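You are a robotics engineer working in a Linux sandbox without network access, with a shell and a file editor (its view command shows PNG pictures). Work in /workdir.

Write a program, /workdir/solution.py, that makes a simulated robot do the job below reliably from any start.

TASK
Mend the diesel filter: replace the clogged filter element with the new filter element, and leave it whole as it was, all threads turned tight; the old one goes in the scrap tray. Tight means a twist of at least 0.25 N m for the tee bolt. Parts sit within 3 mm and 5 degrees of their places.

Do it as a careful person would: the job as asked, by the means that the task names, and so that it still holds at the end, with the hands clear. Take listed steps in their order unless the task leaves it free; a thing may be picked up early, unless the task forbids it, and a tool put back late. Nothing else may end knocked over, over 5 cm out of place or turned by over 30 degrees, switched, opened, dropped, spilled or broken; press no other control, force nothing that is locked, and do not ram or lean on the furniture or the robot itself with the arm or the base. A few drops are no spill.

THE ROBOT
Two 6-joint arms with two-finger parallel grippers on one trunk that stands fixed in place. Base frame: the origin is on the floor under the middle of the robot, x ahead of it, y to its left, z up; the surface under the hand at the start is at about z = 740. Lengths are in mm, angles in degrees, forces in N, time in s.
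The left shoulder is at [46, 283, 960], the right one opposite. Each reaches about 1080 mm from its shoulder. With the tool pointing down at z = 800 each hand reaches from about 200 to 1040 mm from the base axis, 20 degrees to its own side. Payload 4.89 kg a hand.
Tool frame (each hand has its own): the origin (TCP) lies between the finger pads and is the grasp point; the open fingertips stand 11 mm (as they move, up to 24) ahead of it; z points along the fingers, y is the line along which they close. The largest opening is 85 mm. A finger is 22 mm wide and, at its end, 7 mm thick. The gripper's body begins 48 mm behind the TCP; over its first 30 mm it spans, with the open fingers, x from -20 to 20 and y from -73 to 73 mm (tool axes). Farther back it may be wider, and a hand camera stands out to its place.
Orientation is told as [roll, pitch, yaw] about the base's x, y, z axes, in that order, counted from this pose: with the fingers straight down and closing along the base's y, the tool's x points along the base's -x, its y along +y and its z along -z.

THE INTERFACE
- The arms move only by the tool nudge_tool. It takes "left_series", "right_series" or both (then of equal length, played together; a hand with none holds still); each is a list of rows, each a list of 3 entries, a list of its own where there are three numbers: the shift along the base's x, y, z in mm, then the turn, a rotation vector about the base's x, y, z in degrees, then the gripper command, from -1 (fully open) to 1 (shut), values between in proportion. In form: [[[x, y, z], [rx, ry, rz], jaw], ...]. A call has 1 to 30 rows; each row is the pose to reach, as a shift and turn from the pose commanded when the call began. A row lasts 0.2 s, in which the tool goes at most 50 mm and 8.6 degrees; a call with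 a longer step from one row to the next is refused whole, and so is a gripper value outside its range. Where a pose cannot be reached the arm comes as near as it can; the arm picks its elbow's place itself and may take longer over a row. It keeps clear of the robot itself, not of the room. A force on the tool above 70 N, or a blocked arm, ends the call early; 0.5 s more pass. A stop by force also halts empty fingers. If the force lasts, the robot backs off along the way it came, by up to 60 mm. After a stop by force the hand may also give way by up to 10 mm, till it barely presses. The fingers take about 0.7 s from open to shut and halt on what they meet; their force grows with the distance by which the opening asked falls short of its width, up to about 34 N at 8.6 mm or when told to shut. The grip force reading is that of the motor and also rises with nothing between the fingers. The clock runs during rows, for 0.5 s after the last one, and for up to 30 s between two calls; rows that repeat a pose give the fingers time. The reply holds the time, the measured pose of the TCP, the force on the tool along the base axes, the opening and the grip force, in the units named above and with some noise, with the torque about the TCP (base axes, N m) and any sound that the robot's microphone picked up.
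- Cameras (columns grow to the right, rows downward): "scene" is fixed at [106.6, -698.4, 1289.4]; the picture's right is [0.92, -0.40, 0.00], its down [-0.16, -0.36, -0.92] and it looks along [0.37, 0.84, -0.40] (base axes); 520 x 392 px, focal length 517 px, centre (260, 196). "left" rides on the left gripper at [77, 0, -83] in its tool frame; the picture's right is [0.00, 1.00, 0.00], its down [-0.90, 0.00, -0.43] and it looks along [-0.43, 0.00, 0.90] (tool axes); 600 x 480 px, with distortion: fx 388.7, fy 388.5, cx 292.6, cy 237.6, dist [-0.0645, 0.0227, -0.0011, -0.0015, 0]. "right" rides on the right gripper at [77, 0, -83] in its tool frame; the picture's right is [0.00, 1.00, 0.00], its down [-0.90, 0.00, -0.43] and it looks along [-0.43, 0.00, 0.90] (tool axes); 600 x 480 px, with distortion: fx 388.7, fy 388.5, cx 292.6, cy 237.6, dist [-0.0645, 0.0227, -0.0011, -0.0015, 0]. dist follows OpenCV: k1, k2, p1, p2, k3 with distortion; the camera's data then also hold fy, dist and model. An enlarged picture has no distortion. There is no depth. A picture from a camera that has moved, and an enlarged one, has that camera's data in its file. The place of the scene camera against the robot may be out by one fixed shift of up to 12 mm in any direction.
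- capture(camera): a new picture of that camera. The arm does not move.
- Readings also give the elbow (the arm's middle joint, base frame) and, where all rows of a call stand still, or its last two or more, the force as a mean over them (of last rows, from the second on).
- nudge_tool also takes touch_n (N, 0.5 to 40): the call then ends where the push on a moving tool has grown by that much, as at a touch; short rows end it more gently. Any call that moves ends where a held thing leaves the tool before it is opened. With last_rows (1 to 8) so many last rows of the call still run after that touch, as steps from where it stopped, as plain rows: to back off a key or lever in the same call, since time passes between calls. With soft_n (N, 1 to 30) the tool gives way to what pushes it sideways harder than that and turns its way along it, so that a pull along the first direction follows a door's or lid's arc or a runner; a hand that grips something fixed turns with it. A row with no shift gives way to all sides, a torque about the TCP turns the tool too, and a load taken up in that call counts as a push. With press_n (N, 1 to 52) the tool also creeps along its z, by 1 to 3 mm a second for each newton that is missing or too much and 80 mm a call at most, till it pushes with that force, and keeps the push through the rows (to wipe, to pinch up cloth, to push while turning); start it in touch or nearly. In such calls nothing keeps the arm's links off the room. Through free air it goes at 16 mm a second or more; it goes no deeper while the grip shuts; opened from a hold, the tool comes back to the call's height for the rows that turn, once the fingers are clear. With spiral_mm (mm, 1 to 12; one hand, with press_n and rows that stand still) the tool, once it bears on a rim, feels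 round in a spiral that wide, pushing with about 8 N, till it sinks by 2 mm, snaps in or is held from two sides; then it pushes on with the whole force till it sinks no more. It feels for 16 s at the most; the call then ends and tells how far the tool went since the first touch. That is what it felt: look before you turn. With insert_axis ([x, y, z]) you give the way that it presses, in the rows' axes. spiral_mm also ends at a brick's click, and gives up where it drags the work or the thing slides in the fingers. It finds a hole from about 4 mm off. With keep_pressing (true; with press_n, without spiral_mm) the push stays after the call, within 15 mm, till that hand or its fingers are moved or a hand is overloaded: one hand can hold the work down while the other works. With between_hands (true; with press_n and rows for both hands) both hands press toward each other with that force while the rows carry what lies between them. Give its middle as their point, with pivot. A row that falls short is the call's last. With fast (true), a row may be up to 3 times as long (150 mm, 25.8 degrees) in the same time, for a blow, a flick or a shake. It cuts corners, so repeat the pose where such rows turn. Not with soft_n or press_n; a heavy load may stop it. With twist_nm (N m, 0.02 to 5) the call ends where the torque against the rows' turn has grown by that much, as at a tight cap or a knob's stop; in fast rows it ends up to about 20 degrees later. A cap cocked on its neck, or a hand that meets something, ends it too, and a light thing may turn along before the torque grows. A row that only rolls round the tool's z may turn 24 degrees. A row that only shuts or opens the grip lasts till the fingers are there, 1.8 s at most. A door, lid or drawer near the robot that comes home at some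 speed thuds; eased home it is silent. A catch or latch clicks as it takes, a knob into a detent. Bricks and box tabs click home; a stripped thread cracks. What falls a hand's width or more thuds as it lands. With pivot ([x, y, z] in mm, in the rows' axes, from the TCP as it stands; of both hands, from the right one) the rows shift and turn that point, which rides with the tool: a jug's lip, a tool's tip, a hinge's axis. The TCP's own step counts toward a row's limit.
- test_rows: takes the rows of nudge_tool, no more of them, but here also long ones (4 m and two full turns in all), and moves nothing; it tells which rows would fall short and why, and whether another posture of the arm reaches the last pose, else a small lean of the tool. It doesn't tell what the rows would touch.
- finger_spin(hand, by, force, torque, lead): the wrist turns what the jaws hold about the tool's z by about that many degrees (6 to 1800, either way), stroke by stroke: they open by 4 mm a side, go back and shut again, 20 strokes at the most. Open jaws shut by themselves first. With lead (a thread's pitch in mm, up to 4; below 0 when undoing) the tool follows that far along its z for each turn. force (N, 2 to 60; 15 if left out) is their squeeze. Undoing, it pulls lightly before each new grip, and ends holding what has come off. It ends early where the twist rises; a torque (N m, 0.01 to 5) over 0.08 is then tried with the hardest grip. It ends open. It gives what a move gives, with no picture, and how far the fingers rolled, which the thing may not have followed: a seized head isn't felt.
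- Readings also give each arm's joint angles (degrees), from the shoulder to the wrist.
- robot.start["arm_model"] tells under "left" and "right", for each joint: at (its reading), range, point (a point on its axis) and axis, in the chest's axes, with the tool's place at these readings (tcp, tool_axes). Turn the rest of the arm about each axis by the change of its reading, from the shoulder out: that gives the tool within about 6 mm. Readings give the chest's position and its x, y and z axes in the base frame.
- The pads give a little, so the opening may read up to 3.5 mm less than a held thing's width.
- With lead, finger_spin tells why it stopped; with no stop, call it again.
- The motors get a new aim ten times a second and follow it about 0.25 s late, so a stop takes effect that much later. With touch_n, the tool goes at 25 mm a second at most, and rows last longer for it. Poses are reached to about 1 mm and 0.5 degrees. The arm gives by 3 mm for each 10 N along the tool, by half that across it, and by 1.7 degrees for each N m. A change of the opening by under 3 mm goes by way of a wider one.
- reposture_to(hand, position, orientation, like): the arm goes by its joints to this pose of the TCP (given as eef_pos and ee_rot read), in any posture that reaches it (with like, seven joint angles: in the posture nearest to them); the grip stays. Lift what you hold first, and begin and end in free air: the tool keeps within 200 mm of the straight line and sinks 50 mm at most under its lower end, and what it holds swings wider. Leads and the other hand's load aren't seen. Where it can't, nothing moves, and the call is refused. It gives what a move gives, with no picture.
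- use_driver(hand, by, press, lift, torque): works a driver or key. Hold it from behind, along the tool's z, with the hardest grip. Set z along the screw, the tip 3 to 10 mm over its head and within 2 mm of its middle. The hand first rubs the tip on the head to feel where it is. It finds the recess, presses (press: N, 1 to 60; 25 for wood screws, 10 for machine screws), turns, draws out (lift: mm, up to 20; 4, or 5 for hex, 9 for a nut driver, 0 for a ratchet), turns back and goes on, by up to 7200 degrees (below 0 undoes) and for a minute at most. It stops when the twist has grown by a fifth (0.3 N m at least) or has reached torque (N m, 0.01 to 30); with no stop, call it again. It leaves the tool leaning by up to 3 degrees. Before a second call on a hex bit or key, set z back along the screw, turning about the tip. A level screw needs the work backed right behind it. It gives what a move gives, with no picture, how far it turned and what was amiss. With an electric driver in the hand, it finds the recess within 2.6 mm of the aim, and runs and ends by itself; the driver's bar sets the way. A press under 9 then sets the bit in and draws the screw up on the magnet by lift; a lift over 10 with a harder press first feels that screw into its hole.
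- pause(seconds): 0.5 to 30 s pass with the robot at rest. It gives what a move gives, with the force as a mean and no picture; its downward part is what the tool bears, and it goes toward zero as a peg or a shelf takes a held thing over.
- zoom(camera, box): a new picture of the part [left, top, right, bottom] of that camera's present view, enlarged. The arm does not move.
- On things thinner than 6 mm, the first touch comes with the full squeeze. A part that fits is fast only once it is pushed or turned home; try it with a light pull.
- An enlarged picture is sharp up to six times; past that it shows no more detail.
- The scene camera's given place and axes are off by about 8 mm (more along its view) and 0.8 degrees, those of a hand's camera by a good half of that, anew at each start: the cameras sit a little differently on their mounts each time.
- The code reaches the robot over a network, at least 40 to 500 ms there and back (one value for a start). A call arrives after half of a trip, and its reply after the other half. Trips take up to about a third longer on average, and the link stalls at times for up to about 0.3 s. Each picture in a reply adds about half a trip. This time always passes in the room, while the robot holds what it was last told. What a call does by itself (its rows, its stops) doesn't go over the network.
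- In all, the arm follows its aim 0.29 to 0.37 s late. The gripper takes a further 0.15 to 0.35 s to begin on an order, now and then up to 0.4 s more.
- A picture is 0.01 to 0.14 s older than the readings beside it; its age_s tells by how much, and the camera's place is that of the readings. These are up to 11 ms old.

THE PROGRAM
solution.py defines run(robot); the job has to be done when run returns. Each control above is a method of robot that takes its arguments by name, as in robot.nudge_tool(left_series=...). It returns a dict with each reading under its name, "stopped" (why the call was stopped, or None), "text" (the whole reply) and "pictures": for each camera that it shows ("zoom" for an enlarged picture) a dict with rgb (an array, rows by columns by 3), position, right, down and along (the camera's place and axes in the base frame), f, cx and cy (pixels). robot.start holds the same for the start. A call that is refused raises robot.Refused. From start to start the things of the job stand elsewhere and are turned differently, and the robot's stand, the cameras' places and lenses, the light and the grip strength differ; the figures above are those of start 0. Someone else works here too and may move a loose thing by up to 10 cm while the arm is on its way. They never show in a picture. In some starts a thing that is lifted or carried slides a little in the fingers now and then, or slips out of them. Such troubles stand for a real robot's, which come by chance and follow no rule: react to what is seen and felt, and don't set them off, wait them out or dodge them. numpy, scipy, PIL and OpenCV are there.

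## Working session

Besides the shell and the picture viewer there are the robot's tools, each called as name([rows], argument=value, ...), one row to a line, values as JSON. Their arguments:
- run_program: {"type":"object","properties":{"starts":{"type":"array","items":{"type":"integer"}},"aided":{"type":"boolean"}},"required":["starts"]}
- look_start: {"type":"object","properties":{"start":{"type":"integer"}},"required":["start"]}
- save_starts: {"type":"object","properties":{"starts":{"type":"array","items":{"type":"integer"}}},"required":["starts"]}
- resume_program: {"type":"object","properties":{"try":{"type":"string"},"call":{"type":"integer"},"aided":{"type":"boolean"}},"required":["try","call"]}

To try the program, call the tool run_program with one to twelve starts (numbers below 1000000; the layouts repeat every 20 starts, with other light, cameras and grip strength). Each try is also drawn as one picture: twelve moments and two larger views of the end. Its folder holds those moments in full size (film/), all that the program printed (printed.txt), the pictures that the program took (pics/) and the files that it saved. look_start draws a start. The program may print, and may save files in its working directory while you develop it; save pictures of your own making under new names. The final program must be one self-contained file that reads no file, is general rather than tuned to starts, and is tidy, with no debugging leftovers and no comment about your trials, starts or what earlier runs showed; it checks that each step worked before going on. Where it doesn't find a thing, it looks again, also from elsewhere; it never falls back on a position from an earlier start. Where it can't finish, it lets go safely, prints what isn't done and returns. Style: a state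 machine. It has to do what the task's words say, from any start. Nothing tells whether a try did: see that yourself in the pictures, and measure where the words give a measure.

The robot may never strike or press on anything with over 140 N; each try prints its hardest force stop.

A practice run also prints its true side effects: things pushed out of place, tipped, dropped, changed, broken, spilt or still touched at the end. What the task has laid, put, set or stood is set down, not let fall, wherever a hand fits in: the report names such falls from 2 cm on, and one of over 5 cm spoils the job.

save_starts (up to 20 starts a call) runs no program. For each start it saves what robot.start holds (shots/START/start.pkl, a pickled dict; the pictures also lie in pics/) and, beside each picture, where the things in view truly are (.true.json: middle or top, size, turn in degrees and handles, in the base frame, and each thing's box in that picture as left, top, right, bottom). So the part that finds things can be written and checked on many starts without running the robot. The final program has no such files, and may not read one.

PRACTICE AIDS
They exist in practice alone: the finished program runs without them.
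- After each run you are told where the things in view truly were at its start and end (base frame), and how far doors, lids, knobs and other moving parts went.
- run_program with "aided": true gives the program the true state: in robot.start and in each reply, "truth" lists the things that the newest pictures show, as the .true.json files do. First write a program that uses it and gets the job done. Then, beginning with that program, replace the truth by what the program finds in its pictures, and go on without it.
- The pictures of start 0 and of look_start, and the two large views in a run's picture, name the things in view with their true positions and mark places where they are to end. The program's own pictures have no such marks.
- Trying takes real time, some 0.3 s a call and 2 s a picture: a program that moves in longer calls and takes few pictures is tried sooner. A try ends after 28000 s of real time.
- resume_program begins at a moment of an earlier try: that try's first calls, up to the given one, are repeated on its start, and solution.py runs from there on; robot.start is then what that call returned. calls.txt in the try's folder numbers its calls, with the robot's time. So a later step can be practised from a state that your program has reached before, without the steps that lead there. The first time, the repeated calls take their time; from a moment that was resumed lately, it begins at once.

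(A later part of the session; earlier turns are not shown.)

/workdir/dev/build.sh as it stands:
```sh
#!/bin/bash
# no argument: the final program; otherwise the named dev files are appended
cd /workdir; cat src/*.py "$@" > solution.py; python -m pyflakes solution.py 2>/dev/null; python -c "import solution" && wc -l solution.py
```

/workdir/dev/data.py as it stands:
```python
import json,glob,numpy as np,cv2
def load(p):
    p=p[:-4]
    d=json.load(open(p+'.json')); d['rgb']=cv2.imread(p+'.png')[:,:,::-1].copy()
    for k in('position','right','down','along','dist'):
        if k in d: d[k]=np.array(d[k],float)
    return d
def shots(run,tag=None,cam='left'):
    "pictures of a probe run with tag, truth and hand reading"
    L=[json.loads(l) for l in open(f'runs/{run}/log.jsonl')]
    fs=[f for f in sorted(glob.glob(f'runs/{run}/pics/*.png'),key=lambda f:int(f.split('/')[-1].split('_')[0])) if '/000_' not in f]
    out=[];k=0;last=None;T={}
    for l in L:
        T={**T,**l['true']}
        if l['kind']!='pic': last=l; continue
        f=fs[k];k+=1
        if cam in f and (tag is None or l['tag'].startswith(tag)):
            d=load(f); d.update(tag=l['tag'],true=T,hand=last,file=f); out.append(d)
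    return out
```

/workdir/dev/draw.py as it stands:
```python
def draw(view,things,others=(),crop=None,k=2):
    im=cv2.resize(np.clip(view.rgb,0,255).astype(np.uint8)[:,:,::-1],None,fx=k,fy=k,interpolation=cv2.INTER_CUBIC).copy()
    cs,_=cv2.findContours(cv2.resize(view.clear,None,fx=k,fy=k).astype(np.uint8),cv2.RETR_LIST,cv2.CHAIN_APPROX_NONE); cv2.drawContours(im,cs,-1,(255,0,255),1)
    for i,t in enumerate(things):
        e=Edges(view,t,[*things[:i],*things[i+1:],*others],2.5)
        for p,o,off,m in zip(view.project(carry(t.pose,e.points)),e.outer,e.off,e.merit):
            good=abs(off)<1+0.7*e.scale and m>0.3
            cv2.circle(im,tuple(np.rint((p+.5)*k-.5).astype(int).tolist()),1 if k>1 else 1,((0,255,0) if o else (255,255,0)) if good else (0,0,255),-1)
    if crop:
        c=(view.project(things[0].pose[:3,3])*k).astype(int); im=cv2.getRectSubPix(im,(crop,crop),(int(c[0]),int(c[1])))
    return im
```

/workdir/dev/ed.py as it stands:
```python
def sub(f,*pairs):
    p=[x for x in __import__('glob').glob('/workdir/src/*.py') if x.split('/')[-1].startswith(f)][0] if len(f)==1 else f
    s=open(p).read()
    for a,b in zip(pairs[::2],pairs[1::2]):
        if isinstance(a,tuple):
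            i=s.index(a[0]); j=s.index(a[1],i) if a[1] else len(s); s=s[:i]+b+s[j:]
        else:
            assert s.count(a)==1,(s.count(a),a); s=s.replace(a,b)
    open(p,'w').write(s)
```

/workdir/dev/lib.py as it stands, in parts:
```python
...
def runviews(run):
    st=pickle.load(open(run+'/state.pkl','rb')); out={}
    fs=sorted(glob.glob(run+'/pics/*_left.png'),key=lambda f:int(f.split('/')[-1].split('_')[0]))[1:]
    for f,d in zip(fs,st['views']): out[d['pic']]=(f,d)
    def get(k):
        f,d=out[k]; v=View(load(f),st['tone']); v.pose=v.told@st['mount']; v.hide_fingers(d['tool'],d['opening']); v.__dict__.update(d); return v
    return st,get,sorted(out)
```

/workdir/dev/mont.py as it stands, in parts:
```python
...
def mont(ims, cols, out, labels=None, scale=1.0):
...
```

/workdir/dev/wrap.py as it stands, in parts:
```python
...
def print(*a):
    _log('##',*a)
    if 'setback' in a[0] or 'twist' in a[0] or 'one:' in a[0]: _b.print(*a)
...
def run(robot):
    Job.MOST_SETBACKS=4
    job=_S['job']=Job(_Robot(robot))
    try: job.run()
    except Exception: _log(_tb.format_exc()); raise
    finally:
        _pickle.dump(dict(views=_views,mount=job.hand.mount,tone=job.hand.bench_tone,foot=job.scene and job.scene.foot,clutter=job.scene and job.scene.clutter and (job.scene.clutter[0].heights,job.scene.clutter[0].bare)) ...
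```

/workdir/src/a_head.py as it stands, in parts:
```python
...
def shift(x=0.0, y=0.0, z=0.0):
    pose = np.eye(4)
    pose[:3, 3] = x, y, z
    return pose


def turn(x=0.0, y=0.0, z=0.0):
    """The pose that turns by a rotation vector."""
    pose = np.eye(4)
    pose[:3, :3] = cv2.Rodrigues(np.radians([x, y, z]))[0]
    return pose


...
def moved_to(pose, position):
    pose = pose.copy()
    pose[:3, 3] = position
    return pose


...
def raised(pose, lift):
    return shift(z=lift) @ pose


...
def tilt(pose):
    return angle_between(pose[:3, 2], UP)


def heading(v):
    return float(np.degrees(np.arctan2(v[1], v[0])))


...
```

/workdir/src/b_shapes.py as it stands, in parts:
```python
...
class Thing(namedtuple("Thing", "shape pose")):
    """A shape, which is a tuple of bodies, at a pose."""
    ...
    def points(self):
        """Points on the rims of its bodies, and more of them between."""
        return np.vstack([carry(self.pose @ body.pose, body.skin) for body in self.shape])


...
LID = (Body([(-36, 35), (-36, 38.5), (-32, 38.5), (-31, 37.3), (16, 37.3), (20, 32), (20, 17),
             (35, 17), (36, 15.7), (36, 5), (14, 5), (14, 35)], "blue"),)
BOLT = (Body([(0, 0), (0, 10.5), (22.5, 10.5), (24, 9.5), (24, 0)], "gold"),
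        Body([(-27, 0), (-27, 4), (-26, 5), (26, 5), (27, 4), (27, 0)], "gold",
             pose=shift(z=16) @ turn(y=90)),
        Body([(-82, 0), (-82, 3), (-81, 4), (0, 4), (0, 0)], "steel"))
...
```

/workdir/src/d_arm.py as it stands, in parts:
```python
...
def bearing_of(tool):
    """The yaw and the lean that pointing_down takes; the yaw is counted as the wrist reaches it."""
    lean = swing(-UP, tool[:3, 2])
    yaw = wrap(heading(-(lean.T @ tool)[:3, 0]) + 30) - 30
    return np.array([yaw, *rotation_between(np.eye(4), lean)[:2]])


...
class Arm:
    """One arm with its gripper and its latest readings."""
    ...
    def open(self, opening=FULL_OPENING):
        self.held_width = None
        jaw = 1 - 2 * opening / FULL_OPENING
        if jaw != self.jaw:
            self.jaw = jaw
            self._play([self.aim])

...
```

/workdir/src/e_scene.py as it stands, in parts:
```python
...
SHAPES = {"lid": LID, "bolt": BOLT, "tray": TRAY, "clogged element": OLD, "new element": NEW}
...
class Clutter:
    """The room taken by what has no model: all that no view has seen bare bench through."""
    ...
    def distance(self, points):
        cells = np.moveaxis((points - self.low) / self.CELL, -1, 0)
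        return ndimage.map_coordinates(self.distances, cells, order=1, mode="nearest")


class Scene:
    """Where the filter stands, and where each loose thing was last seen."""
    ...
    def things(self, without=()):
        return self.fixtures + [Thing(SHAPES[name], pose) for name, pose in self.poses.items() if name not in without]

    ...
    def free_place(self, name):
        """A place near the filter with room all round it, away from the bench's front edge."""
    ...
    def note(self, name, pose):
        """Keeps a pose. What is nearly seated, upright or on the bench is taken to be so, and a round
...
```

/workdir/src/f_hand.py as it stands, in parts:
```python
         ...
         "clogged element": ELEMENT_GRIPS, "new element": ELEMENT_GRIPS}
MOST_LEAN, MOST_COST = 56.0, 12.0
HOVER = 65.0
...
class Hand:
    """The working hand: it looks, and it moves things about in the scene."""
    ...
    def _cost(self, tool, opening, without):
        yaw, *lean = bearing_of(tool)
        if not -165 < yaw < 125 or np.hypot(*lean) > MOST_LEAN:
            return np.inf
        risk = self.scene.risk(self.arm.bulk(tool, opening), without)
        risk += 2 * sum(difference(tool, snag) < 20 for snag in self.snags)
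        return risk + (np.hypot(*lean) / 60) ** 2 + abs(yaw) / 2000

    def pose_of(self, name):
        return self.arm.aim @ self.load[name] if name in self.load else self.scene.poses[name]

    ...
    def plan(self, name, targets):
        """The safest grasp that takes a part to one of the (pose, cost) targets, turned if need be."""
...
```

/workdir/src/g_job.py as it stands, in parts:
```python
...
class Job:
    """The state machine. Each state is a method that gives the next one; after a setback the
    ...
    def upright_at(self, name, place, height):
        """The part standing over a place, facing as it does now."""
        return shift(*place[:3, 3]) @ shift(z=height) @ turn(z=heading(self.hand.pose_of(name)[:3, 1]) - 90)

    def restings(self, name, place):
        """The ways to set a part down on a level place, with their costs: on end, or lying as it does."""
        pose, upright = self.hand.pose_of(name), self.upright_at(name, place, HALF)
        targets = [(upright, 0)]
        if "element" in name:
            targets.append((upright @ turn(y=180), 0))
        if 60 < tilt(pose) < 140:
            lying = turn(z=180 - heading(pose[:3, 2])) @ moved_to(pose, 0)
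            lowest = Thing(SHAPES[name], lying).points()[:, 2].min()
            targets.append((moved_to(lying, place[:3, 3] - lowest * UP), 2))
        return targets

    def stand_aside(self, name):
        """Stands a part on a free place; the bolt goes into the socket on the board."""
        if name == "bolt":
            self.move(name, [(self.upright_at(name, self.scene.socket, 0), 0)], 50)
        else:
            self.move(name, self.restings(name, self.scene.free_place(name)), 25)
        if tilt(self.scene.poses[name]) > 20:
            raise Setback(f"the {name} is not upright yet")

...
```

View /workdir/runs/035_start1002/film.png

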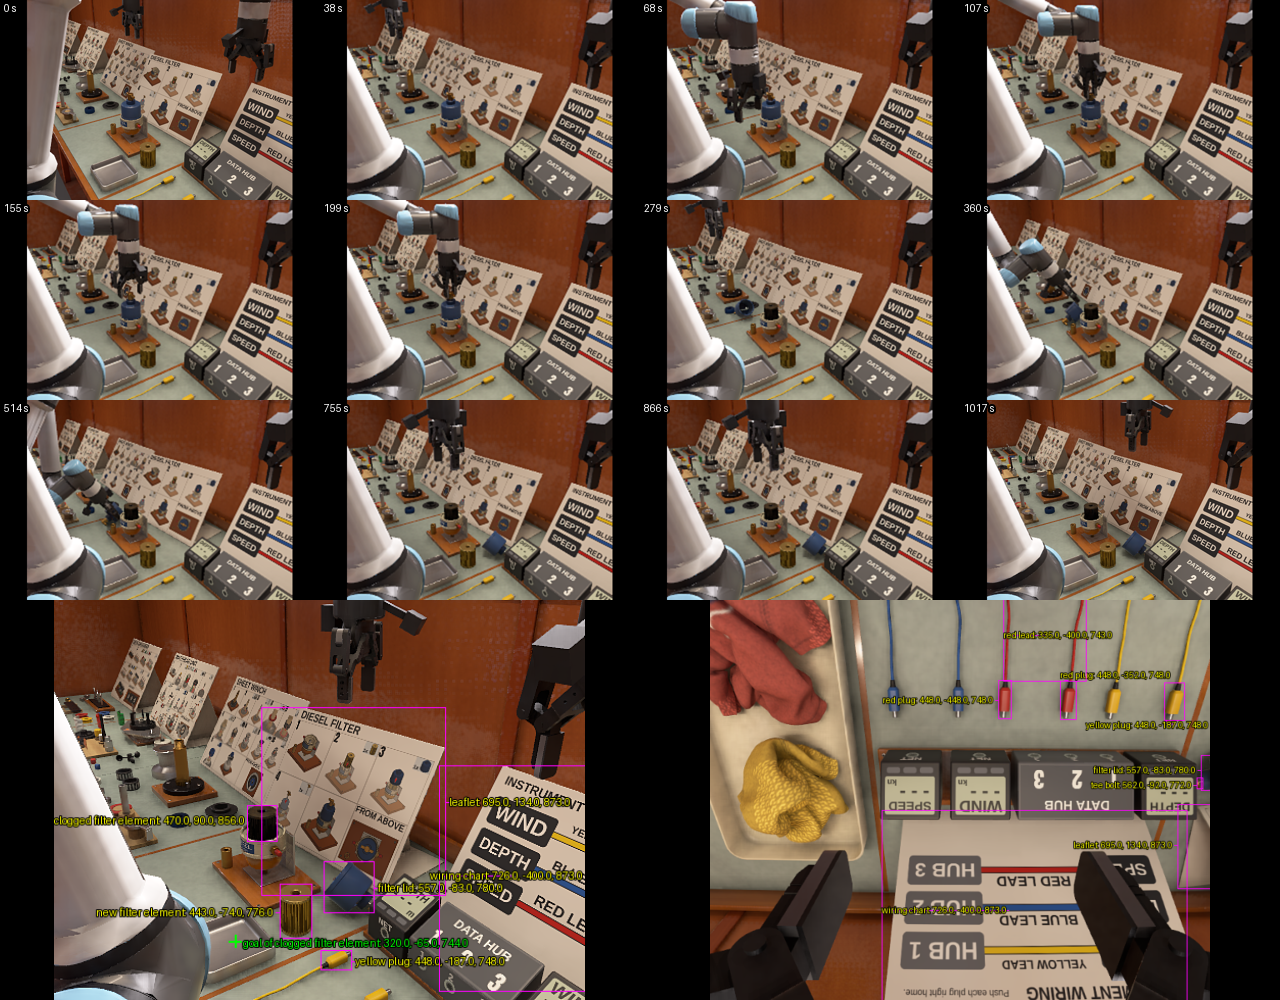

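```bash
cd /workdir && sed -n '95,364p' runs/035_start1002/calls.txt | awk '{printf "%s:%s:%s ", $1, int($2), substr($4,1,3); for(i=5;i<=NF&&i<12;i++) printf "%s ", $i}' | cut -c1-4500; echo; ls runs/035_start1002/pics | grep png | tr '\n' ' ' | cut -c1-400; ls runs/035_start1002/pics | grep -c png; cat dev/mont.py
```

```text
95:235:nud 96:237:nud 97:239:nud 98:239:cap 99:241:tes 100:242:nud 101:248:nud 102:248:cap 103:251:nud 104:256:nud 105:256:cap 106:258:nud 107:261:nud 108:264:nud 109:266:nud 110:270:nud 111:273:pau 112:275:nud 113:275:tes 114:279:nud 115:279:cap 116:280:tes 117:282:nud 118:283:cap 119:283:tes 120:286:nud 121:286:cap 122:302:tes 123:307:nud 124:307:cap 125:307:tes 126:312:nud 127:313:cap 128:318:tes 129:321:nud 130:322:cap 131:324:nud 132:329:nud 133:329:cap 134:331:nud 135:334:nud 136:337:nud 137:339:nud 138:344:nud 139:345:cap 140:349:nud 141:352:nud 142:353:nud 143:356:nud 144:356:cap 145:360:pau 146:363:nud 147:363:tes 148:366:nud 149:366:cap 150:367:tes 151:369:nud 152:370:cap 153:370:tes 154:373:nud 155:373:cap 156:391:tes 157:395:nud 158:396:cap 159:396:tes 160:401:nud 161:401:cap 162:408:tes 163:412:nud 164:413:nud 165:414:cap 166:416:nud 167:421:nud 168:422:cap 169:424:nud 170:426:nud 171:429:nud 172:431:nud 173:433:nud 174:433:cap 175:437:nud 176:441:nud 177:442:nud 178:445:nud 179:445:cap 180:448:pau 181:452:nud 182:452:tes 183:455:nud 184:455:cap 185:455:tes 186:458:nud 187:458:cap 188:459:tes 189:462:nud 190:462:cap 191:483:tes 192:487:nud 193:487:cap 194:488:tes 195:493:nud 196:493:cap 197:500:tes 198:504:nud 199:506:nud 200:506:cap 201:508:nud 202:514:nud 203:514:cap 204:516:nud 205:518:nud 206:521:nud 207:525:nud 208:532:nud 209:535:nud 210:535:cap 211:540:nud 212:541:nud 213:543:nud 214:544:nud 215:547:nud 216:547:cap 217:550:pau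 218:553:nud 219:553:tes 220:559:nud 221:560:cap 222:560:tes 223:563:nud 224:563:cap 225:564:tes 226:566:nud 227:567:cap 228:588:tes 229:591:nud 230:591:cap 231:592:tes 232:597:nud 233:597:cap 234:601:tes 235:608:nud 236:610:nud 237:611:nud 238:612:cap 239:614:nud 240:617:nud 241:620:pau 242:624:nud 243:624:tes 244:630:nud 245:630:cap 246:631:tes 247:634:nud 248:634:cap 249:634:tes 250:637:nud 251:638:cap 252:656:tes 253:659:nud 254:660:cap 255:660:tes 256:665:nud 257:665:cap 258:666:tes 259:669:nud 260:669:cap 261:670:tes 262:676:nud 263:676:cap 264:706:tes 265:712:nud 266:712:cap 267:712:tes 268:717:nud 269:717:cap 270:723:pau 271:725:nud 272:725:tes 273:729:nud 274:730:cap 275:730:tes 276:733:nud 277:733:cap 278:734:tes 279:737:nud 280:737:cap 281:755:tes 282:758:nud 283:758:cap 284:759:tes 285:764:nud 286:764:cap 287:767:tes 288:771:nud 289:771:cap 290:771:tes 291:776:nud 292:776:cap 293:777:tes 294:780:nud 295:780:cap 296:781:tes 297:787:nud 298:787:cap 299:818:tes 300:823:nud 301:823:cap 302:824:tes 303:828:nud 304:829:cap 305:834:pau 306:837:nud 307:837:tes 308:841:nud 309:841:cap 310:842:tes 311:845:nud 312:845:cap 313:846:tes 314:848:nud 315:849:cap 316:866:tes 317:869:nud 318:869:cap 319:869:tes 320:874:nud 321:875:cap 322:875:tes 323:878:nud 324:879:cap 325:879:tes 326:885:nud 327:885:cap 328:916:tes 329:921:nud 330:921:cap 331:922:tes 332:927:nud 333:927:cap 334:932:tes 335:935:nud 336:935:cap 337:937:nud 338:941:nud 339:944:pau 340:948:nud 341:948:tes 342:953:nud 343:953:cap 344:953:tes 345:956:nud 346:957:cap 347:957:tes 348:960:nud 349:960:cap 350:980:tes 351:983:nud 352:984:cap 353:984:tes 354:989:nud 355:989:cap 356:994:tes 357:1001:nud 358:1002:nud 359:1004:nud 360:1004:cap 361:1006:nud 362:1010:nud 363:1013:nud 364:1016:nud 

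000_left.png 000_right.png 000_scene.png 002_scene.png 005_left.png 009_left.png 013_left.png 016_left.png 020_left.png 023_left.png 028_left.png 031_left.png 035_left.png 039_left.png 043_left.png 047_left.png 052_left.png 126_left.png 131_left.png 134_left.png 146_left.png 149_left.png 152_left.png 156_left.png 159_left.png 163_left.png 166_left.png 173_left.png 178_left.png 184_left.png 187_lef
89
import cv2, numpy as np
def mont(ims, cols, out, labels=None, scale=1.0):
    h=max(i.shape[0] for i in ims); w=max(i.shape[1] for i in ims)
    rows=(len(ims)+cols-1)//cols
    M=np.zeros((rows*h,cols*w,3),np.uint8)
    for k,i in enumerate(ims):
        i=np.ascontiguousarray(i).copy()
        if i.ndim==2: i=cv2.cvtColor(i,cv2.COLOR_GRAY2BGR)
        if labels: cv2.putText(i,str(labels[k]),(5,20),0,0.6,(0,255,0),2)
        M[k//cols*h:k//cols*h+i.shape[0],k%cols*w:k%cols*w+i.shape[1]]=i
    if scale!=1: M=cv2.resize(M,None,fx=scale,fy=scale,interpolation=cv2.INTER_AREA if scale<1 else cv2.INTER_CUBIC)
    cv2.imwrite(out,M)
if __name__=='__main__':
    import sys
    out=sys.argv[1]; cols=int(sys.argv[2]); sc=float(sys.argv[3]); fs=sys.argv[4:]
    mont([cv2.imread(f) for f in fs],cols,out,[f.replace('shots/','').replace('pics/','').replace('.png','')[-24:] for f in fs],sc)
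```

```bash
cd /workdir && python - <<'E'
import glob,cv2,sys
sys.path.insert(0,'dev')
from mont import mont
P=sorted(glob.glob('runs/035_start1002/pics/*.png'))[3:]
C=[int(l.split()[0]) for l in open('runs/035_start1002/calls.txt') if 'capture' in l]
print(len(P),len(C))
D=dict(zip(C,P))
ks=[124,130,133,139,144,158,168,174,179,193,203,210,216,230,238,254]
mont([cv2.imread(D[k]) for k in ks],4,'/tmp/m.png',ks,0.62)
E
```

```text
86 86
```

View /tmp/m.png

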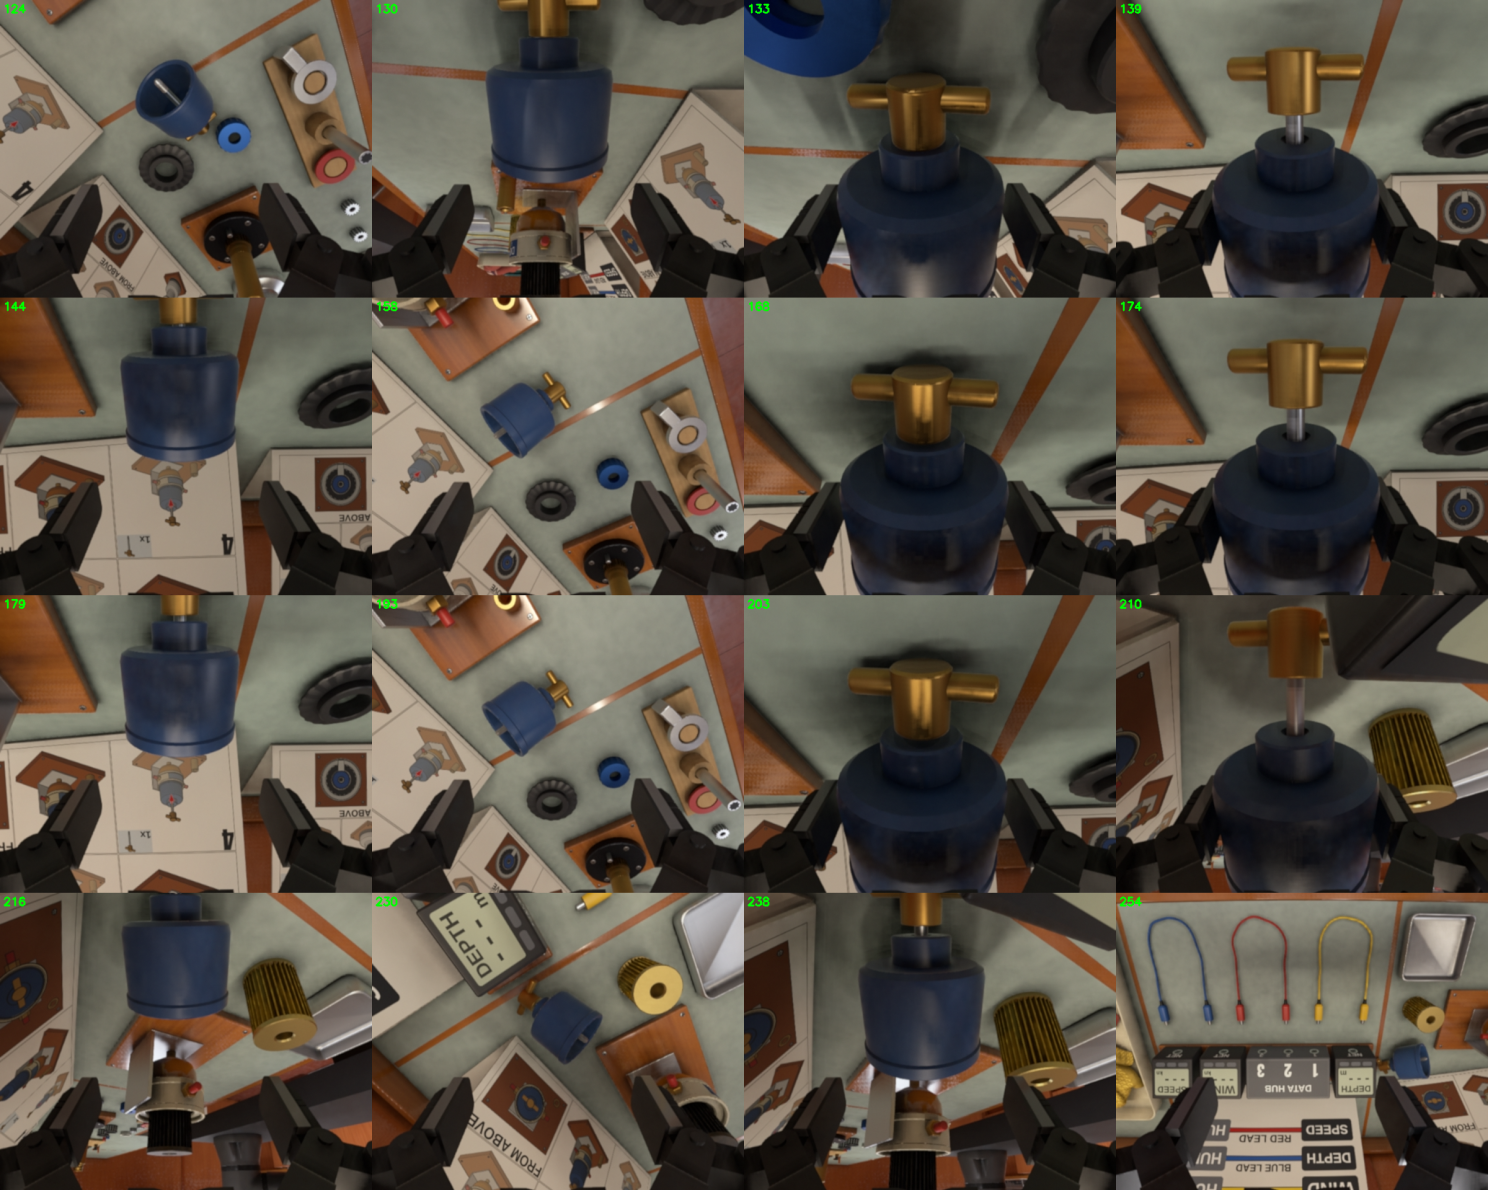

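```bash
cd /workdir && cat dev/lib.py dev/inject.py dev/inj.sh; cat /tmp/t5.py
```

```text
import sys,time,pickle,glob; sys.path.insert(0,'dev')
from data import *; from mont import mont
for f in sorted(glob.glob('src/*.py')): exec(compile(open(f).read(),f,'exec'))
exec(open('dev/draw.py').read())
np.set_printoptions(precision=2,suppress=True,linewidth=200)
def toolpose(h):
    T=shift(*h['left_eef_pos']); T[:3,:3]=Rotation.from_euler('xyz',h['left_ee_rot'],degrees=True).as_matrix()@np.diag([-1.,1,-1]); return T
def views(s,tag):
    m,tone=pickle.load(open('dev/mounts2.pkl','rb'))[s]; out=[]
    for p in shots(f'010_start{s}',tag):
        v=View(p,tone); v.pose=v.told@shift(*m[:3])@turn(*m[3:]); v.tool=toolpose(p['hand']); v.hide_fingers(v.tool,p['hand']['left_opening']); v.true=p['true']; v.tag=p['tag']; out.append(v)
    return out
def foot(s):
    F=shots(f'010_start{s}','cal')[0]['true']['lid'][0]; return shift(F[0],F[1],740)
def runviews(run):
    st=pickle.load(open(run+'/state.pkl','rb')); out={}
    fs=sorted(glob.glob(run+'/pics/*_left.png'),key=lambda f:int(f.split('/')[-1].split('_')[0]))[1:]
    for f,d in zip(fs,st['views']): out[d['pic']]=(f,d)
    def get(k):
        f,d=out[k]; v=View(load(f),st['tone']); v.pose=v.told@st['mount']; v.hide_fingers(d['tool'],d['opening']); v.__dict__.update(d); return v
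    return st,get,sorted(out)


# ======== practice only: lets parts fall at random moments, to exercise the recovery
_DROPS=DROPS_HERE
_rng=None; _plan={}
def _inject(robot,kw):
    global _rng
    job=_S['job']
    if _rng is None:
        _rng=np.random.default_rng(int(abs(sum(robot.start['left_eef_pos'])*10+sum(robot.start['left_ft_force'])*1000))+SEED_HERE)
        for k,share in _DROPS.items(): _plan[k]=[int(_rng.random()<share),_rng.uniform(0.0,0.6)]
    if not job.hand.load or 'left_series' not in kw or len(kw)>1 or len(kw['left_series'])<5: return
    key=_S.get('state')
    if key not in _plan: return
    end=kw['left_series'][-1][0]
    if not (np.hypot(*end[:2])>40 if _plan[key][0] else end[2]>20): return
    if _DROPS[key]<0:
        _plan.pop(key); _log('!! bolt catch injected'); z=[0,0,0]; d=job.arm.aim[2,3]-(job.hand.origins['lid'][2,3]+44)
        robot.nudge_tool(left_series=[[[0,0,-d*k/4],z,1] for k in (1,2,3,4,4)])
        robot.nudge_tool(left_series=[[z,z,0]]); robot.nudge_tool(left_series=[[[0,0,11*k],z,0] for k in (1,2,3,4,4)]); robot.nudge_tool(left_series=[[z,z,1]]*2)
        e=end[2]+d-44
        if _DROPS[key]<-1: _plan['recover']=[1,0.1]; _DROPS['recover']=1
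        return {'left_series':[[[0,0,e*k/8],z,1] for k in (1,2,3,4,5,6,7,8,8)]}
    rows=[list(r) for r in kw['left_series']]; k=max(0,int(_plan.pop(key)[1]*len(rows))-1)
    rows=(rows+[list(rows[-1]) for _ in range(9)])[:30]
    w=1-2*min(job.arm.opening+8,85)/85
    for r in rows[k:k+4]: r[2]=w
    _log('!! drop injected at row',k,'of',len(kw['left_series']),_r(rows[k][0],0))
    return {'left_series':rows}
_print0=print
def print(*a):
    if not a[0].startswith(' '): _S['state']=a[0]
    _print0(*a)
def _stop(self):
    self.tight=True; return self.withdraw
_stop.__name__='tighten_bolt'
if SKIP_HERE: Job.tighten_bolt=_stop
if _DROPS.pop('slide',0):
    _pick=Hand.pick
    def _pick2(self,name,plan):
        if name=='bolt' or tilt(self.scene.poses[name])>10: return _pick(self,name,plan)
        d,a=(_rng.uniform(3,9),_rng.uniform(-6,6)) if name=='lid' else (_rng.uniform(8,24),_rng.uniform(-12,12))
        _log('!! slide injected',_r([d,a])); _log(' o ')
        s=shift(z=-d)@turn(y=a); _pick(self,name,plan._replace(grasp=plan.grasp@s))
        self.load={n:s@p for n,p in self.load.items()}
    Hand.pick=_pick2
#!/bin/bash
# usage: inj.sh "{'state':share of traverses}" seed skip_tighten
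cd /workdir; sed "s/DROPS_HERE/$1/; s/SEED_HERE/$2/; s/SKIP_HERE/$3/" dev/inject.py > /tmp/inj.py; dev/build.sh dev/wrap.py /tmp/inj.py
exec(open('dev/lib.py').read())
import types
def scene_at(run,k):
    st,get,keys=runviews(run); sc=Scene(st['foot']); sc.poses=dict(get(15).poses)
    sc.clutter=[Clutter([get(i) for i in range(2,11)],sc.foot,sc.things())]; sc.poses=dict(get(k).poses); return sc,get
sc,get=scene_at('runs/027_start204',40)
arm=Arm.__new__(Arm); arm.shoulder=np.array([46,283,960.]); arm.can_follow=lambda c:True
h=Hand.__new__(Hand); h.arm=arm; h.scene=sc; h.load={}; h.snags=[]
j=Job.__new__(Job); j.hand=h; j.scene=sc; name='new element'
def show():
    t=time.process_time()
    try:
        r=h.plan(name,j.restings(name,sc.free_place(name))); pick=sc.poses[name]@r.grasp
        print(sc.poses[name][:3,3],round(heading(sc.poses[name][:3,2])),r.grip[:4],bearing_of(pick).round(),bearing_of(r.target@r.grasp).round(),round(tilt(r.target)),round(h._cost(pick,r.grip.opening,[name]),1),round(time.process_time()-t,1))
    except Setback as e: print(sc.poses[name][:3,3],round(heading(sc.poses[name][:3,2])),e)
show()
rng=np.random.default_rng(0); n=0
while n<22:
    p=shift(rng.uniform(260,680),rng.uniform(-200,420),767)@turn(z=rng.uniform(0,360))@turn(y=89.9); P=Thing(NEW,p).points()
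    g=min([t.distance(P).min() for t in sc.things([name])]+[sc.clutter[0].distance(P).min()+6])
    if 0<g<8: sc.note(name,p); show(); n+=1
```

```bash
cd /workdir && cat > dev/t_lid.py <<'E'
exec(open('dev/lib.py').read())
def scene_at(run):
    st,get,keys=runviews(run); sc=Scene(st['foot']); sc.poses=dict(get(15).poses)
    sc.clutter=[Clutter([get(i) for i in range(2,11)],sc.foot,sc.things())]; return sc
sc=scene_at('runs/033_start522')
arm=Arm.__new__(Arm); arm.shoulder=np.array([46,283,960.]); arm.can_follow=lambda c:True
h=Hand.__new__(Hand); h.arm=arm; h.scene=sc; h.load={}; h.snags=[]
j=Job.__new__(Job); j.hand=h; j.scene=sc; name='lid'
# the attitude in which lid and bolt rest
for out in (0,10,25):
    for t in np.arange(95,150,1.):
        p=turn(y=t); a=Thing(LID,p).points()[:,2].min(); b=Thing(BOLT,p@shift(z=36+out)@turn(z=90)).points()[:,2].min()
        if b<a: print('out',out,'rests at',t); break
rng=np.random.default_rng(0); n=0; res=[]
while n<int(sys.argv[1]):
    t=float(sys.argv[2]); p=turn(z=rng.uniform(0,360))@turn(y=t)
    p=shift(rng.uniform(330,580),rng.uniform(100,380),sc.level-Thing(LID,p).points()[:,2].min())@p
    b=p@shift(z=36)@turn(z=90); P=np.vstack([Thing(LID,p).points(),Thing(BOLT,b).points()])
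    g=min([t.distance(P).min() for t in sc.things([name,'bolt'])]+[sc.clutter[0].distance(P).min()+6])
    if g<0: continue
    sc.note(name,p); sc.poses['bolt']=b; n+=1; t0=time.process_time()
    try:
        r=h.plan(name,j.restings(name,sc.free_place(name))); pick=sc.poses[name]@r.grasp
        res.append(f"{round(heading(p[:3,2]))}:{np.hypot(*bearing_of(pick)[1:]):.0f}/{np.hypot(*bearing_of(r.target@r.grasp)[1:]):.0f}->{tilt(r.target):.0f}(c{h._cost(pick,85,['lid','bolt']):.1f},{h._cost(r.target@r.grasp,85,['lid','bolt']):.1f};{time.process_time()-t0:.0f}s)")
    except Setback as e: res.append(f"{round(heading(p[:3,2]))}:none")
print(' '.join(res))
E
python dev/t_lid.py 12 123
```

```text
out 0 rests at 123.0
out 10 rests at 118.0
out 25 rests at 112.0
-142:36/36->123(c0.8,0.5;0s) -51:36/36->123(c0.6,0.5;1s) 45:36/36->123(c0.9,0.6;0s) -7:43/43->123(c3.3,1.1;0s) -40:33/33->123(c0.4,0.5;0s) 121:36/36->123(c0.6,0.6;1s) 146:43/43->123(c1.5,1.5;0s) -151:33/33->123(c0.4,0.4;1s) -18:33/33->123(c0.4,0.5;0s) 179:33/33->123(c0.4,0.4;0s) 149:33/33->123(c0.5,0.4;0s) -24:33/33->123(c0.4,0.5;0s)
```

```bash
cd /workdir && python - <<'E'
exec(open('dev/ed.py').read())
sub('f','MOST_LEAN, MOST_COST = 56.0, 12.0','MOST_LEAN, MOST_COST = 70.0, 12.0')
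sub('g',('    def restings(self, name, place):','    def stand_aside(self, name):'),'''    def restings(self, name, place):
        """The ways to set a part down on a level place, with their costs: on end, or lying as it does.
        A lid that lies too far over for the wrist is set on its rim, to settle upright from there."""
        pose, upright = self.hand.pose_of(name), self.upright_at(name, place, 0)
        ways = [(upright, 0)]
        if "element" in name:
            ways.append((upright @ turn(y=180), 0))
        elif tilt(pose) > 100:
            ways.append((upright @ turn(y=24), 0.3))
        if 60 < tilt(pose) < 140:
            ways.append((moved_to(turn(z=180 - heading(pose[:3, 2])) @ pose, place[:3, 3]), 3))
        return [(raised(way, place[2, 3] - Thing(SHAPES[name], way).points()[:, 2].min()), cost) for way, cost in ways]

''')
E
python dev/t_lid.py 16 123 | tail -1; python dev/t_lid.py 6 112 | tail -1; python dev/t_lid.py 6 136 | tail -1;  python dev/t_lid.py 6 90 | tail -1; python /tmp/t5.py | cut -c1-150 | head -12
```

```text
-142:36/67->24(c0.8,2.0;1s) -51:48/51->24(c0.9,1.0;1s) 45:36/67->24(c0.9,1.5;1s) -7:43/43->123(c3.3,1.1;0s) -40:48/51->24(c0.9,0.9;1s) 121:48/51->24(c0.8,0.9;1s) 146:56/55->24(c1.8,1.5;0s) -151:50/52->24(c1.0,1.0;2s) -18:48/51->24(c0.8,0.9;1s) 179:48/51->24(c0.9,0.8;1s) 149:48/51->24(c1.0,0.8;1s) -24:63/36->24(c1.2,0.4;1s) -166:50/52->24(c2.2,0.9;1s) 15:43/43->123(c2.2,1.0;0s) -87:48/51->24(c1.0,0.8;2s) 104:63/36->24(c1.2,0.5;2s)
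-142:52/36->24(c1.6,0.7;2s) -51:37/51->24(c0.4,1.0;2s) 45:40/52->24(c1.0,1.0;1s) -7:22/22->112(c1.1,0.3;1s) -40:37/51->24(c0.5,0.9;1s) 121:52/36->24(c1.1,0.8;2s)
-142:61/51->24(c2.3,1.6;0s) -51:62/52->24(c1.6,1.0;1s) 45:48/67->24(c3.0,1.5;0s) -7:none -40:62/52->24(c1.8,1.1;0s) 121:48/67->24(c1.0,1.6;1s)
-142:45/45->0(c1.4,1.2;1s) -51:45/45->0(c0.7,0.9;1s) 45:33/60->0(c0.8,1.3;1s) -7:0/0->90(c0.1,0.1;1s) -40:45/45->0(c0.8,0.8;1s) 121:45/45->0(c0.7,1.6;1s)
[592.97 -53.05 767.17] -88 (0, 0, 54, 85) [92. -0. -0.] [0. 0. 0.] 90 0.5 1.7
[343.8  384.11 767.  ] 131 (-21, 0, 54, 85) [-49.  23.  20.] [ 41.  40. -45.] 180 0.9 1.5
[444.96 391.85 767.  ] 180 (21, 0, 54, 66) [ -0.  -0. -30.] [-120.   52.  -30.] 0 4.0 0.7
[542.97  -2.83 767.  ] -104 (21, 0, 54, 85) [76. -0.  0.] [-0.  0.  0.] 90 0.5 1.8
[535.15 366.49 767.  ] 23 (0, 0, 54, 85) [-157.    0.   -0.] [0. 0. 0.] 90 1.1 1.4
[557.54 289.28 767.  ] -72 no safe grasp of the new element was found
[395.36 293.92 767.  ] 81 (-21, 0, 54, 85) [-99.  45.  -7.] [-129.  -35.   28.] 180 2.0 2.5
[555.59 309.08 767.  ] -7 no safe grasp of the new element was found
[407.23 -93.97 767.  ] 141 (-21, 0, 54, 85) [-39.  19.  23.] [ 51.  47. -38.] 180 0.6 1.8
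[552.38   3.35 767.  ] 63 (-21, 0, 54, 85) [ 63.  27. -14.] [123. -50. -33.] 180 1.1 2.3
[425.56 415.05 767.  ] -27 (0, 0, 54, 85) [-27.  -0.  -0.] [-150.   -0.    0.] 90 0.9 1.0
[377.97 253.04 767.  ] -155 (21, 0, 54, 85) [ 25.  19. -41.] [ 25. -19.  41.] 0 1.1 2.5
```

```bash
cd /workdir && sed -i 's/Job.MOST_SETBACKS=4/Job.MOST_SETBACKS=6/' dev/wrap.py && sed -i 's/ python -m pyflakes solution.py 2>\/dev\/null;//' dev/build.sh && dev/inj.sh "{'set lid aside':1}" 1 1
```

```text
1516 solution.py
```

run_program(starts=[2,5,7,11,13,19], aided=true)

```text
start 2: the program ran to its end; ended at 481 s after 207 calls; force stops 0; side effects: none; picture: runs/036_start2/film.png
truly, at the start (base frame, mm): new filter element middle [443.0, -74.0, 776.0], turned 107.0 degrees; filter lid middle [470.0, 90.0, 880.0], turned -90.0 degrees; tee bolt middle [470.0, 90.0, 887.0], turned -90.0 degrees; scrap tray top [320.0, -65.0, 744.0], turned -90.0 degrees; yellow plug middle [448.0, -187.0, 748.0], turned -90.0 degrees; yellow plug middle [448.0, -283.0, 748.0], turned -90.0 degrees; leaflet middle [695.0, 134.0, 873.0], turned -82.0 degrees; red plug middle [448.0, -352.0, 748.0], turned -90.0 degrees; wiring chart middle [726.0, -400.0, 873.0], turned -90.0 degrees; yellow lead middle [335.0, -235.0, 743.0]; scrap tray middle [320.0, -65.0, 752.0], turned -90.0 degrees; red plug middle [448.0, -448.0, 748.0], turned -90.0 degrees; red lead middle [335.0, -400.0, 743.0]
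truly, at the end (base frame, mm): filter lid middle [471.0, 90.0, 880.0], turned -167.0 degrees; tee bolt middle [470.0, 90.0, 895.0], turned 12.0 degrees; clogged filter element middle [319.0, -67.0, 780.0], turned -90.0 degrees; scrap tray top [320.0, -65.0, 744.0], turned -90.0 degrees; leaflet middle [695.0, 134.0, 873.0], turned -82.0 degrees; red plug middle [448.0, -448.0, 748.0], turned -90.0 degrees; red plug middle [448.0, -352.0, 748.0], turned -90.0 degrees; red lead middle [335.0, -400.0, 743.0]; scrap tray middle [320.0, -65.0, 752.0], turned -90.0 degrees; wiring chart middle [726.0, -400.0, 873.0], turned -90.0 degrees
  setback: the part slipped out of the fingers
Done: the filter is mended.

start 5: the program ran to its end; ended at 1062 s after 369 calls; force stops 0; side effects: none; picture: runs/036_start5/film.png
truly, at the start (base frame, mm): new filter element middle [559.0, -10.0, 776.0], turned -33.0 degrees; filter lid middle [570.0, 190.0, 880.0], turned -90.0 degrees; tee bolt middle [570.0, 190.0, 887.0], turned -90.0 degrees; scrap tray top [420.0, 35.0, 744.0], turned -90.0 degrees; feeder arm middle [409.0, 483.0, 773.0], turned -70.0 degrees; yellow plug middle [548.0, -87.0, 748.0], turned -90.0 degrees; scrap tray middle [420.0, 35.0, 752.0], turned -90.0 degrees; drive shaft middle [405.0, 568.0, 802.0], turned -90.0 degrees; yellow lead middle [435.0, -135.0, 743.0]; yellow plug middle [548.0, -183.0, 748.0], turned -90.0 degrees; top nut middle [515.0, 525.0, 750.0], turned -90.0 degrees; parts block middle [405.0, 565.0, 763.0], turned -90.0 degrees; red plug middle [548.0, -252.0, 748.0], turned -90.0 degrees; jaw crown middle [625.0, 525.0, 750.0], turned -90.0 degrees; thrust washer middle [405.0, 640.0, 764.0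], turned -90.0 degrees; red lead middle [435.0, -300.0, 743.0]
truly, at the end (base frame, mm): new filter element middle [552.0, -32.0, 776.0], turned -39.0 degrees; filter lid middle [665.0, 13.0, 780.0], turned -81.0 degrees; tee bolt middle [620.0, 13.0, 767.0], turned 85.0 degrees; clogged filter element middle [570.0, 189.0, 856.0], turned -90.0 degrees; scrap tray top [420.0, 35.0, 744.0], turned -90.0 degrees; drive shaft middle [405.0, 568.0, 802.0], turned -90.0 degrees; thrust washer middle [405.0, 640.0, 764.0], turned -90.0 degrees; feeder arm middle [409.0, 483.0, 773.0], turned -70.0 degrees; parts block middle [405.0, 565.0, 763.0], turned -90.0 degrees; top nut middle [503.0, 528.0, 750.0], turned -84.0 degrees; winch gear middle [395.0, 750.0, 747.0], turned -90.0 degrees; roller bearing middle [480.0, 820.0, 752.0], turned -90.0 degrees; jaw crown middle [658.0, 561.0, 750.0], turned -100.0 degrees
  setback: the part slipped out of the fingers
  setback: the lid did not stay where it was put
  setback: the lid is not upright yet
  setback: the bolt is not to be seen
  setback: the bolt is not to be seen
  setback: the bolt is not to be seen
  setback: the bolt is not to be seen
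  setback: the bolt is not to be seen
  setback: the bolt is not to be seen
  setback: the bolt is not to be seen
Not done: the clogged element is not in the scrap tray; the new element is not in the housing; the lid is not back on; the tee bolt has not been tightened

start 7: the program ran to its end; ended at 816 s after 346 calls; force stops 0; side effects: none; picture: runs/036_start7/film.png
truly, at the start (base frame, mm): new filter element middle [554.0, -19.0, 776.0], turned 152.0 degrees; filter lid middle [520.0, 140.0, 880.0], turned -90.0 degrees; tee bolt middle [520.0, 140.0, 887.0], turned -90.0 degrees; scrap tray top [370.0, -15.0, 744.0], turned -90.0 degrees; jaw crown middle [575.0, 475.0, 750.0], turned -90.0 degrees; leaflet middle [728.0, 156.0, 873.0], turned -94.0 degrees; top nut middle [465.0, 475.0, 750.0], turned -90.0 degrees; yellow plug middle [498.0, -137.0, 748.0], turned -90.0 degrees; yellow plug middle [498.0, -233.0, 748.0], turned -90.0 degrees; red plug middle [498.0, -302.0, 748.0], turned -90.0 degrees; yellow lead middle [385.0, -185.0, 743.0]; leaflet middle [764.0, 645.0, 873.0], turned -90.0 degrees
truly, at the end (base frame, mm): new filter element middle [554.0, -19.0, 776.0], turned 152.0 degrees; filter lid middle [523.0, 321.0, 780.0], turned -56.0 degrees; tee bolt middle [454.0, 314.0, 748.0], turned 89.0 degrees; clogged filter element middle [520.0, 140.0, 856.0], turned -90.0 degrees; scrap tray top [370.0, -15.0, 744.0], turned -90.0 degrees; leaflet middle [728.0, 156.0, 873.0], turned -94.0 degrees; feeder arm middle [359.0, 433.0, 773.0], turned -70.0 degrees; red plug middle [498.0, -398.0, 748.0], turned -90.0 degrees
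  setback: something holds the lid back
  setback: the bolt does not come free
  setback: the part slipped out of the fingers
  setback: the bolt is not to be seen in the lid
  setback: the lid did not stay where it was put
  setback: the bolt is not to be seen in the lid
  setback: the lid did not stay where it was put
  setback: the bolt is not to be seen in the lid
Not done: the clogged element is not in the scrap tray; the new element is not in the housing; the lid is not back on; the tee bolt has not been tightened

start 11: the program ran to its end; ended at 853 s after 325 calls; force stops 0; side effects: none; picture: runs/036_start11/film.png
truly, at the start (base frame, mm): new filter element middle [454.0, -124.0, 776.0], turned -132.0 degrees; filter lid middle [470.0, 40.0, 880.0], turned -90.0 degrees; tee bolt middle [470.0, 40.0, 887.0], turned -90.0 degrees; scrap tray top [320.0, -115.0, 744.0], turned -90.0 degrees; leaflet middle [667.0, 89.0, 873.0], turned -77.0 degrees; wiring chart middle [726.0, -450.0, 873.0], turned -90.0 degrees; yellow plug middle [448.0, -237.0, 748.0], turned -90.0 degrees; jaw crown middle [525.0, 375.0, 750.0], turned -90.0 degrees; feeder arm middle [309.0, 333.0, 773.0], turned -70.0 degrees; top nut middle [415.0, 375.0, 750.0], turned -90.0 degrees
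truly, at the end (base frame, mm): new filter element middle [454.0, -124.0, 776.0], turned -132.0 degrees; filter lid middle [517.0, 262.0, 781.0], turned 33.0 degrees; tee bolt middle [512.0, 278.0, 773.0], turned 5.0 degrees; clogged filter element middle [470.0, 40.0, 856.0], turned -90.0 degrees; scrap tray top [320.0, -115.0, 744.0], turned -90.0 degrees; leaflet middle [674.0, 90.0, 873.0], turned -79.0 degrees; jaw crown middle [525.0, 375.0, 750.0], turned -90.0 degrees; red plug middle [448.0, -498.0, 748.0], turned -90.0 degrees; top nut middle [415.0, 375.0, 750.0], turned -90.0 degrees; feeder arm middle [309.0, 333.0, 773.0], turned -70.0 degrees; red plug middle [448.0, -402.0, 748.0], turned -90.0 degrees; drive shaft middle [305.0, 418.0, 802.0], turned -90.0 degrees; wiring chart middle [726.0, -450.0, 873.0], turned -90.0 degrees; red lead middle [335.0, -450.0, 743.0]
  setback: something holds the lid back
  setback: the part slipped out of the fingers
  setback: the hand met something on its way to the lid
  setback: the hand met something on its way to the lid
  setback: the hand met something on its way to the lid
  setback: the bolt is not to be seen
  setback: the hand met something on its way to the lid
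  setback: the hand met something on its way to the lid
Not done: the clogged element is not in the scrap tray; the new element is not in the housing; the lid is not back on; the tee bolt has not been tightened

start 13: the program ran to its end; ended at 833 s after 329 calls; force stops 0; side effects: none; picture: runs/036_start13/film.png
truly, at the start (base frame, mm): new filter element middle [549.0, -57.0, 776.0], turned -83.0 degrees; filter lid middle [470.0, 90.0, 880.0], turned -90.0 degrees; tee bolt middle [470.0, 90.0, 887.0], turned -90.0 degrees; scrap tray top [320.0, -65.0, 744.0], turned -90.0 degrees; wiring chart middle [726.0, -400.0, 873.0], turned -90.0 degrees; yellow plug middle [448.0, -187.0, 748.0], turned -90.0 degrees; yellow plug middle [448.0, -283.0, 748.0], turned -90.0 degrees; leaflet middle [714.0, 595.0, 873.0], turned -90.0 degrees; red plug middle [448.0, -352.0, 748.0], turned -90.0 degrees; leaflet middle [701.0, 86.0, 873.0], turned -91.0 degrees; jaw crown middle [525.0, 425.0, 750.0], turned -90.0 degrees; yellow lead middle [335.0, -235.0, 743.0]
truly, at the end (base frame, mm): filter lid middle [470.0, 91.0, 880.0], turned 13.0 degrees; tee bolt middle [470.0, 90.0, 895.0], turned -106.0 degrees; clogged filter element middle [320.0, -65.0, 780.0], turned -90.0 degrees; scrap tray top [320.0, -65.0, 744.0], turned -90.0 degrees; leaflet middle [701.0, 86.0, 873.0], turned -91.0 degrees; red plug middle [448.0, -448.0, 748.0], turned -90.0 degrees; scrap tray middle [320.0, -65.0, 752.0], turned -90.0 degrees; red plug middle [448.0, -352.0, 748.0], turned -90.0 degrees; wiring chart middle [726.0, -400.0, 873.0], turned -90.0 degrees
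  setback: the part slipped out of the fingers
  setback: the lid did not stay where it was put
  setback: the bolt is not to be seen
  setback: the part slipped out of the fingers
  setback: the new element is no longer where it was
Done: the filter is mended.

start 19: the program ran to its end; ended at 526 s after 212 calls; force stops 0; side effects: none; picture: runs/036_start19/film.png
truly, at the start (base frame, mm): new filter element middle [458.0, -90.0, 776.0], turned -8.0 degrees; filter lid middle [470.0, 90.0, 880.0], turned -90.0 degrees; tee bolt middle [470.0, 90.0, 887.0], turned -90.0 degrees; scrap tray top [320.0, -65.0, 744.0], turned -90.0 degrees; leaflet middle [662.0, 78.0, 873.0], turned -87.0 degrees; jaw crown middle [525.0, 425.0, 750.0], turned -90.0 degrees; yellow plug middle [448.0, -187.0, 748.0], turned -90.0 degrees; top nut middle [415.0, 425.0, 750.0], turned -90.0 degrees; yellow plug middle [448.0, -283.0, 748.0], turned -90.0 degrees
truly, at the end (base frame, mm): new filter element middle [458.0, -90.0, 776.0], turned -8.0 degrees; filter lid middle [534.0, 220.0, 778.0], turned -131.0 degrees; clogged filter element middle [470.0, 89.0, 856.0], turned -91.0 degrees; scrap tray top [320.0, -65.0, 744.0], turned -90.0 degrees; scrap tray middle [320.0, -65.0, 752.0], turned -90.0 degrees; yellow plug middle [448.0, -187.0, 748.0], turned -90.0 degrees; yellow lead middle [335.0, -235.0, 743.0]; red plug middle [448.0, -448.0, 748.0], turned -90.0 degrees; yellow plug middle [448.0, -283.0, 748.0], turned -90.0 degrees; red plug middle [448.0, -352.0, 748.0], turned -90.0 degrees; wiring chart middle [726.0, -400.0, 873.0], turned -90.0 degrees; red lead middle [335.0, -400.0, 743.0]
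  setback: the part slipped out of the fingers
  setback: the lid did not stay where it was put
  setback: no safe grasp of the lid was found
  setback: no safe grasp of the lid was found
  setback: no safe grasp of the lid was found
  setback: no safe grasp of the lid was found
  setback: no safe grasp of the lid was found
Not done: the clogged element is not in the scrap tray; the new element is not in the housing; the lid is not back on; the tee bolt has not been tightened
```

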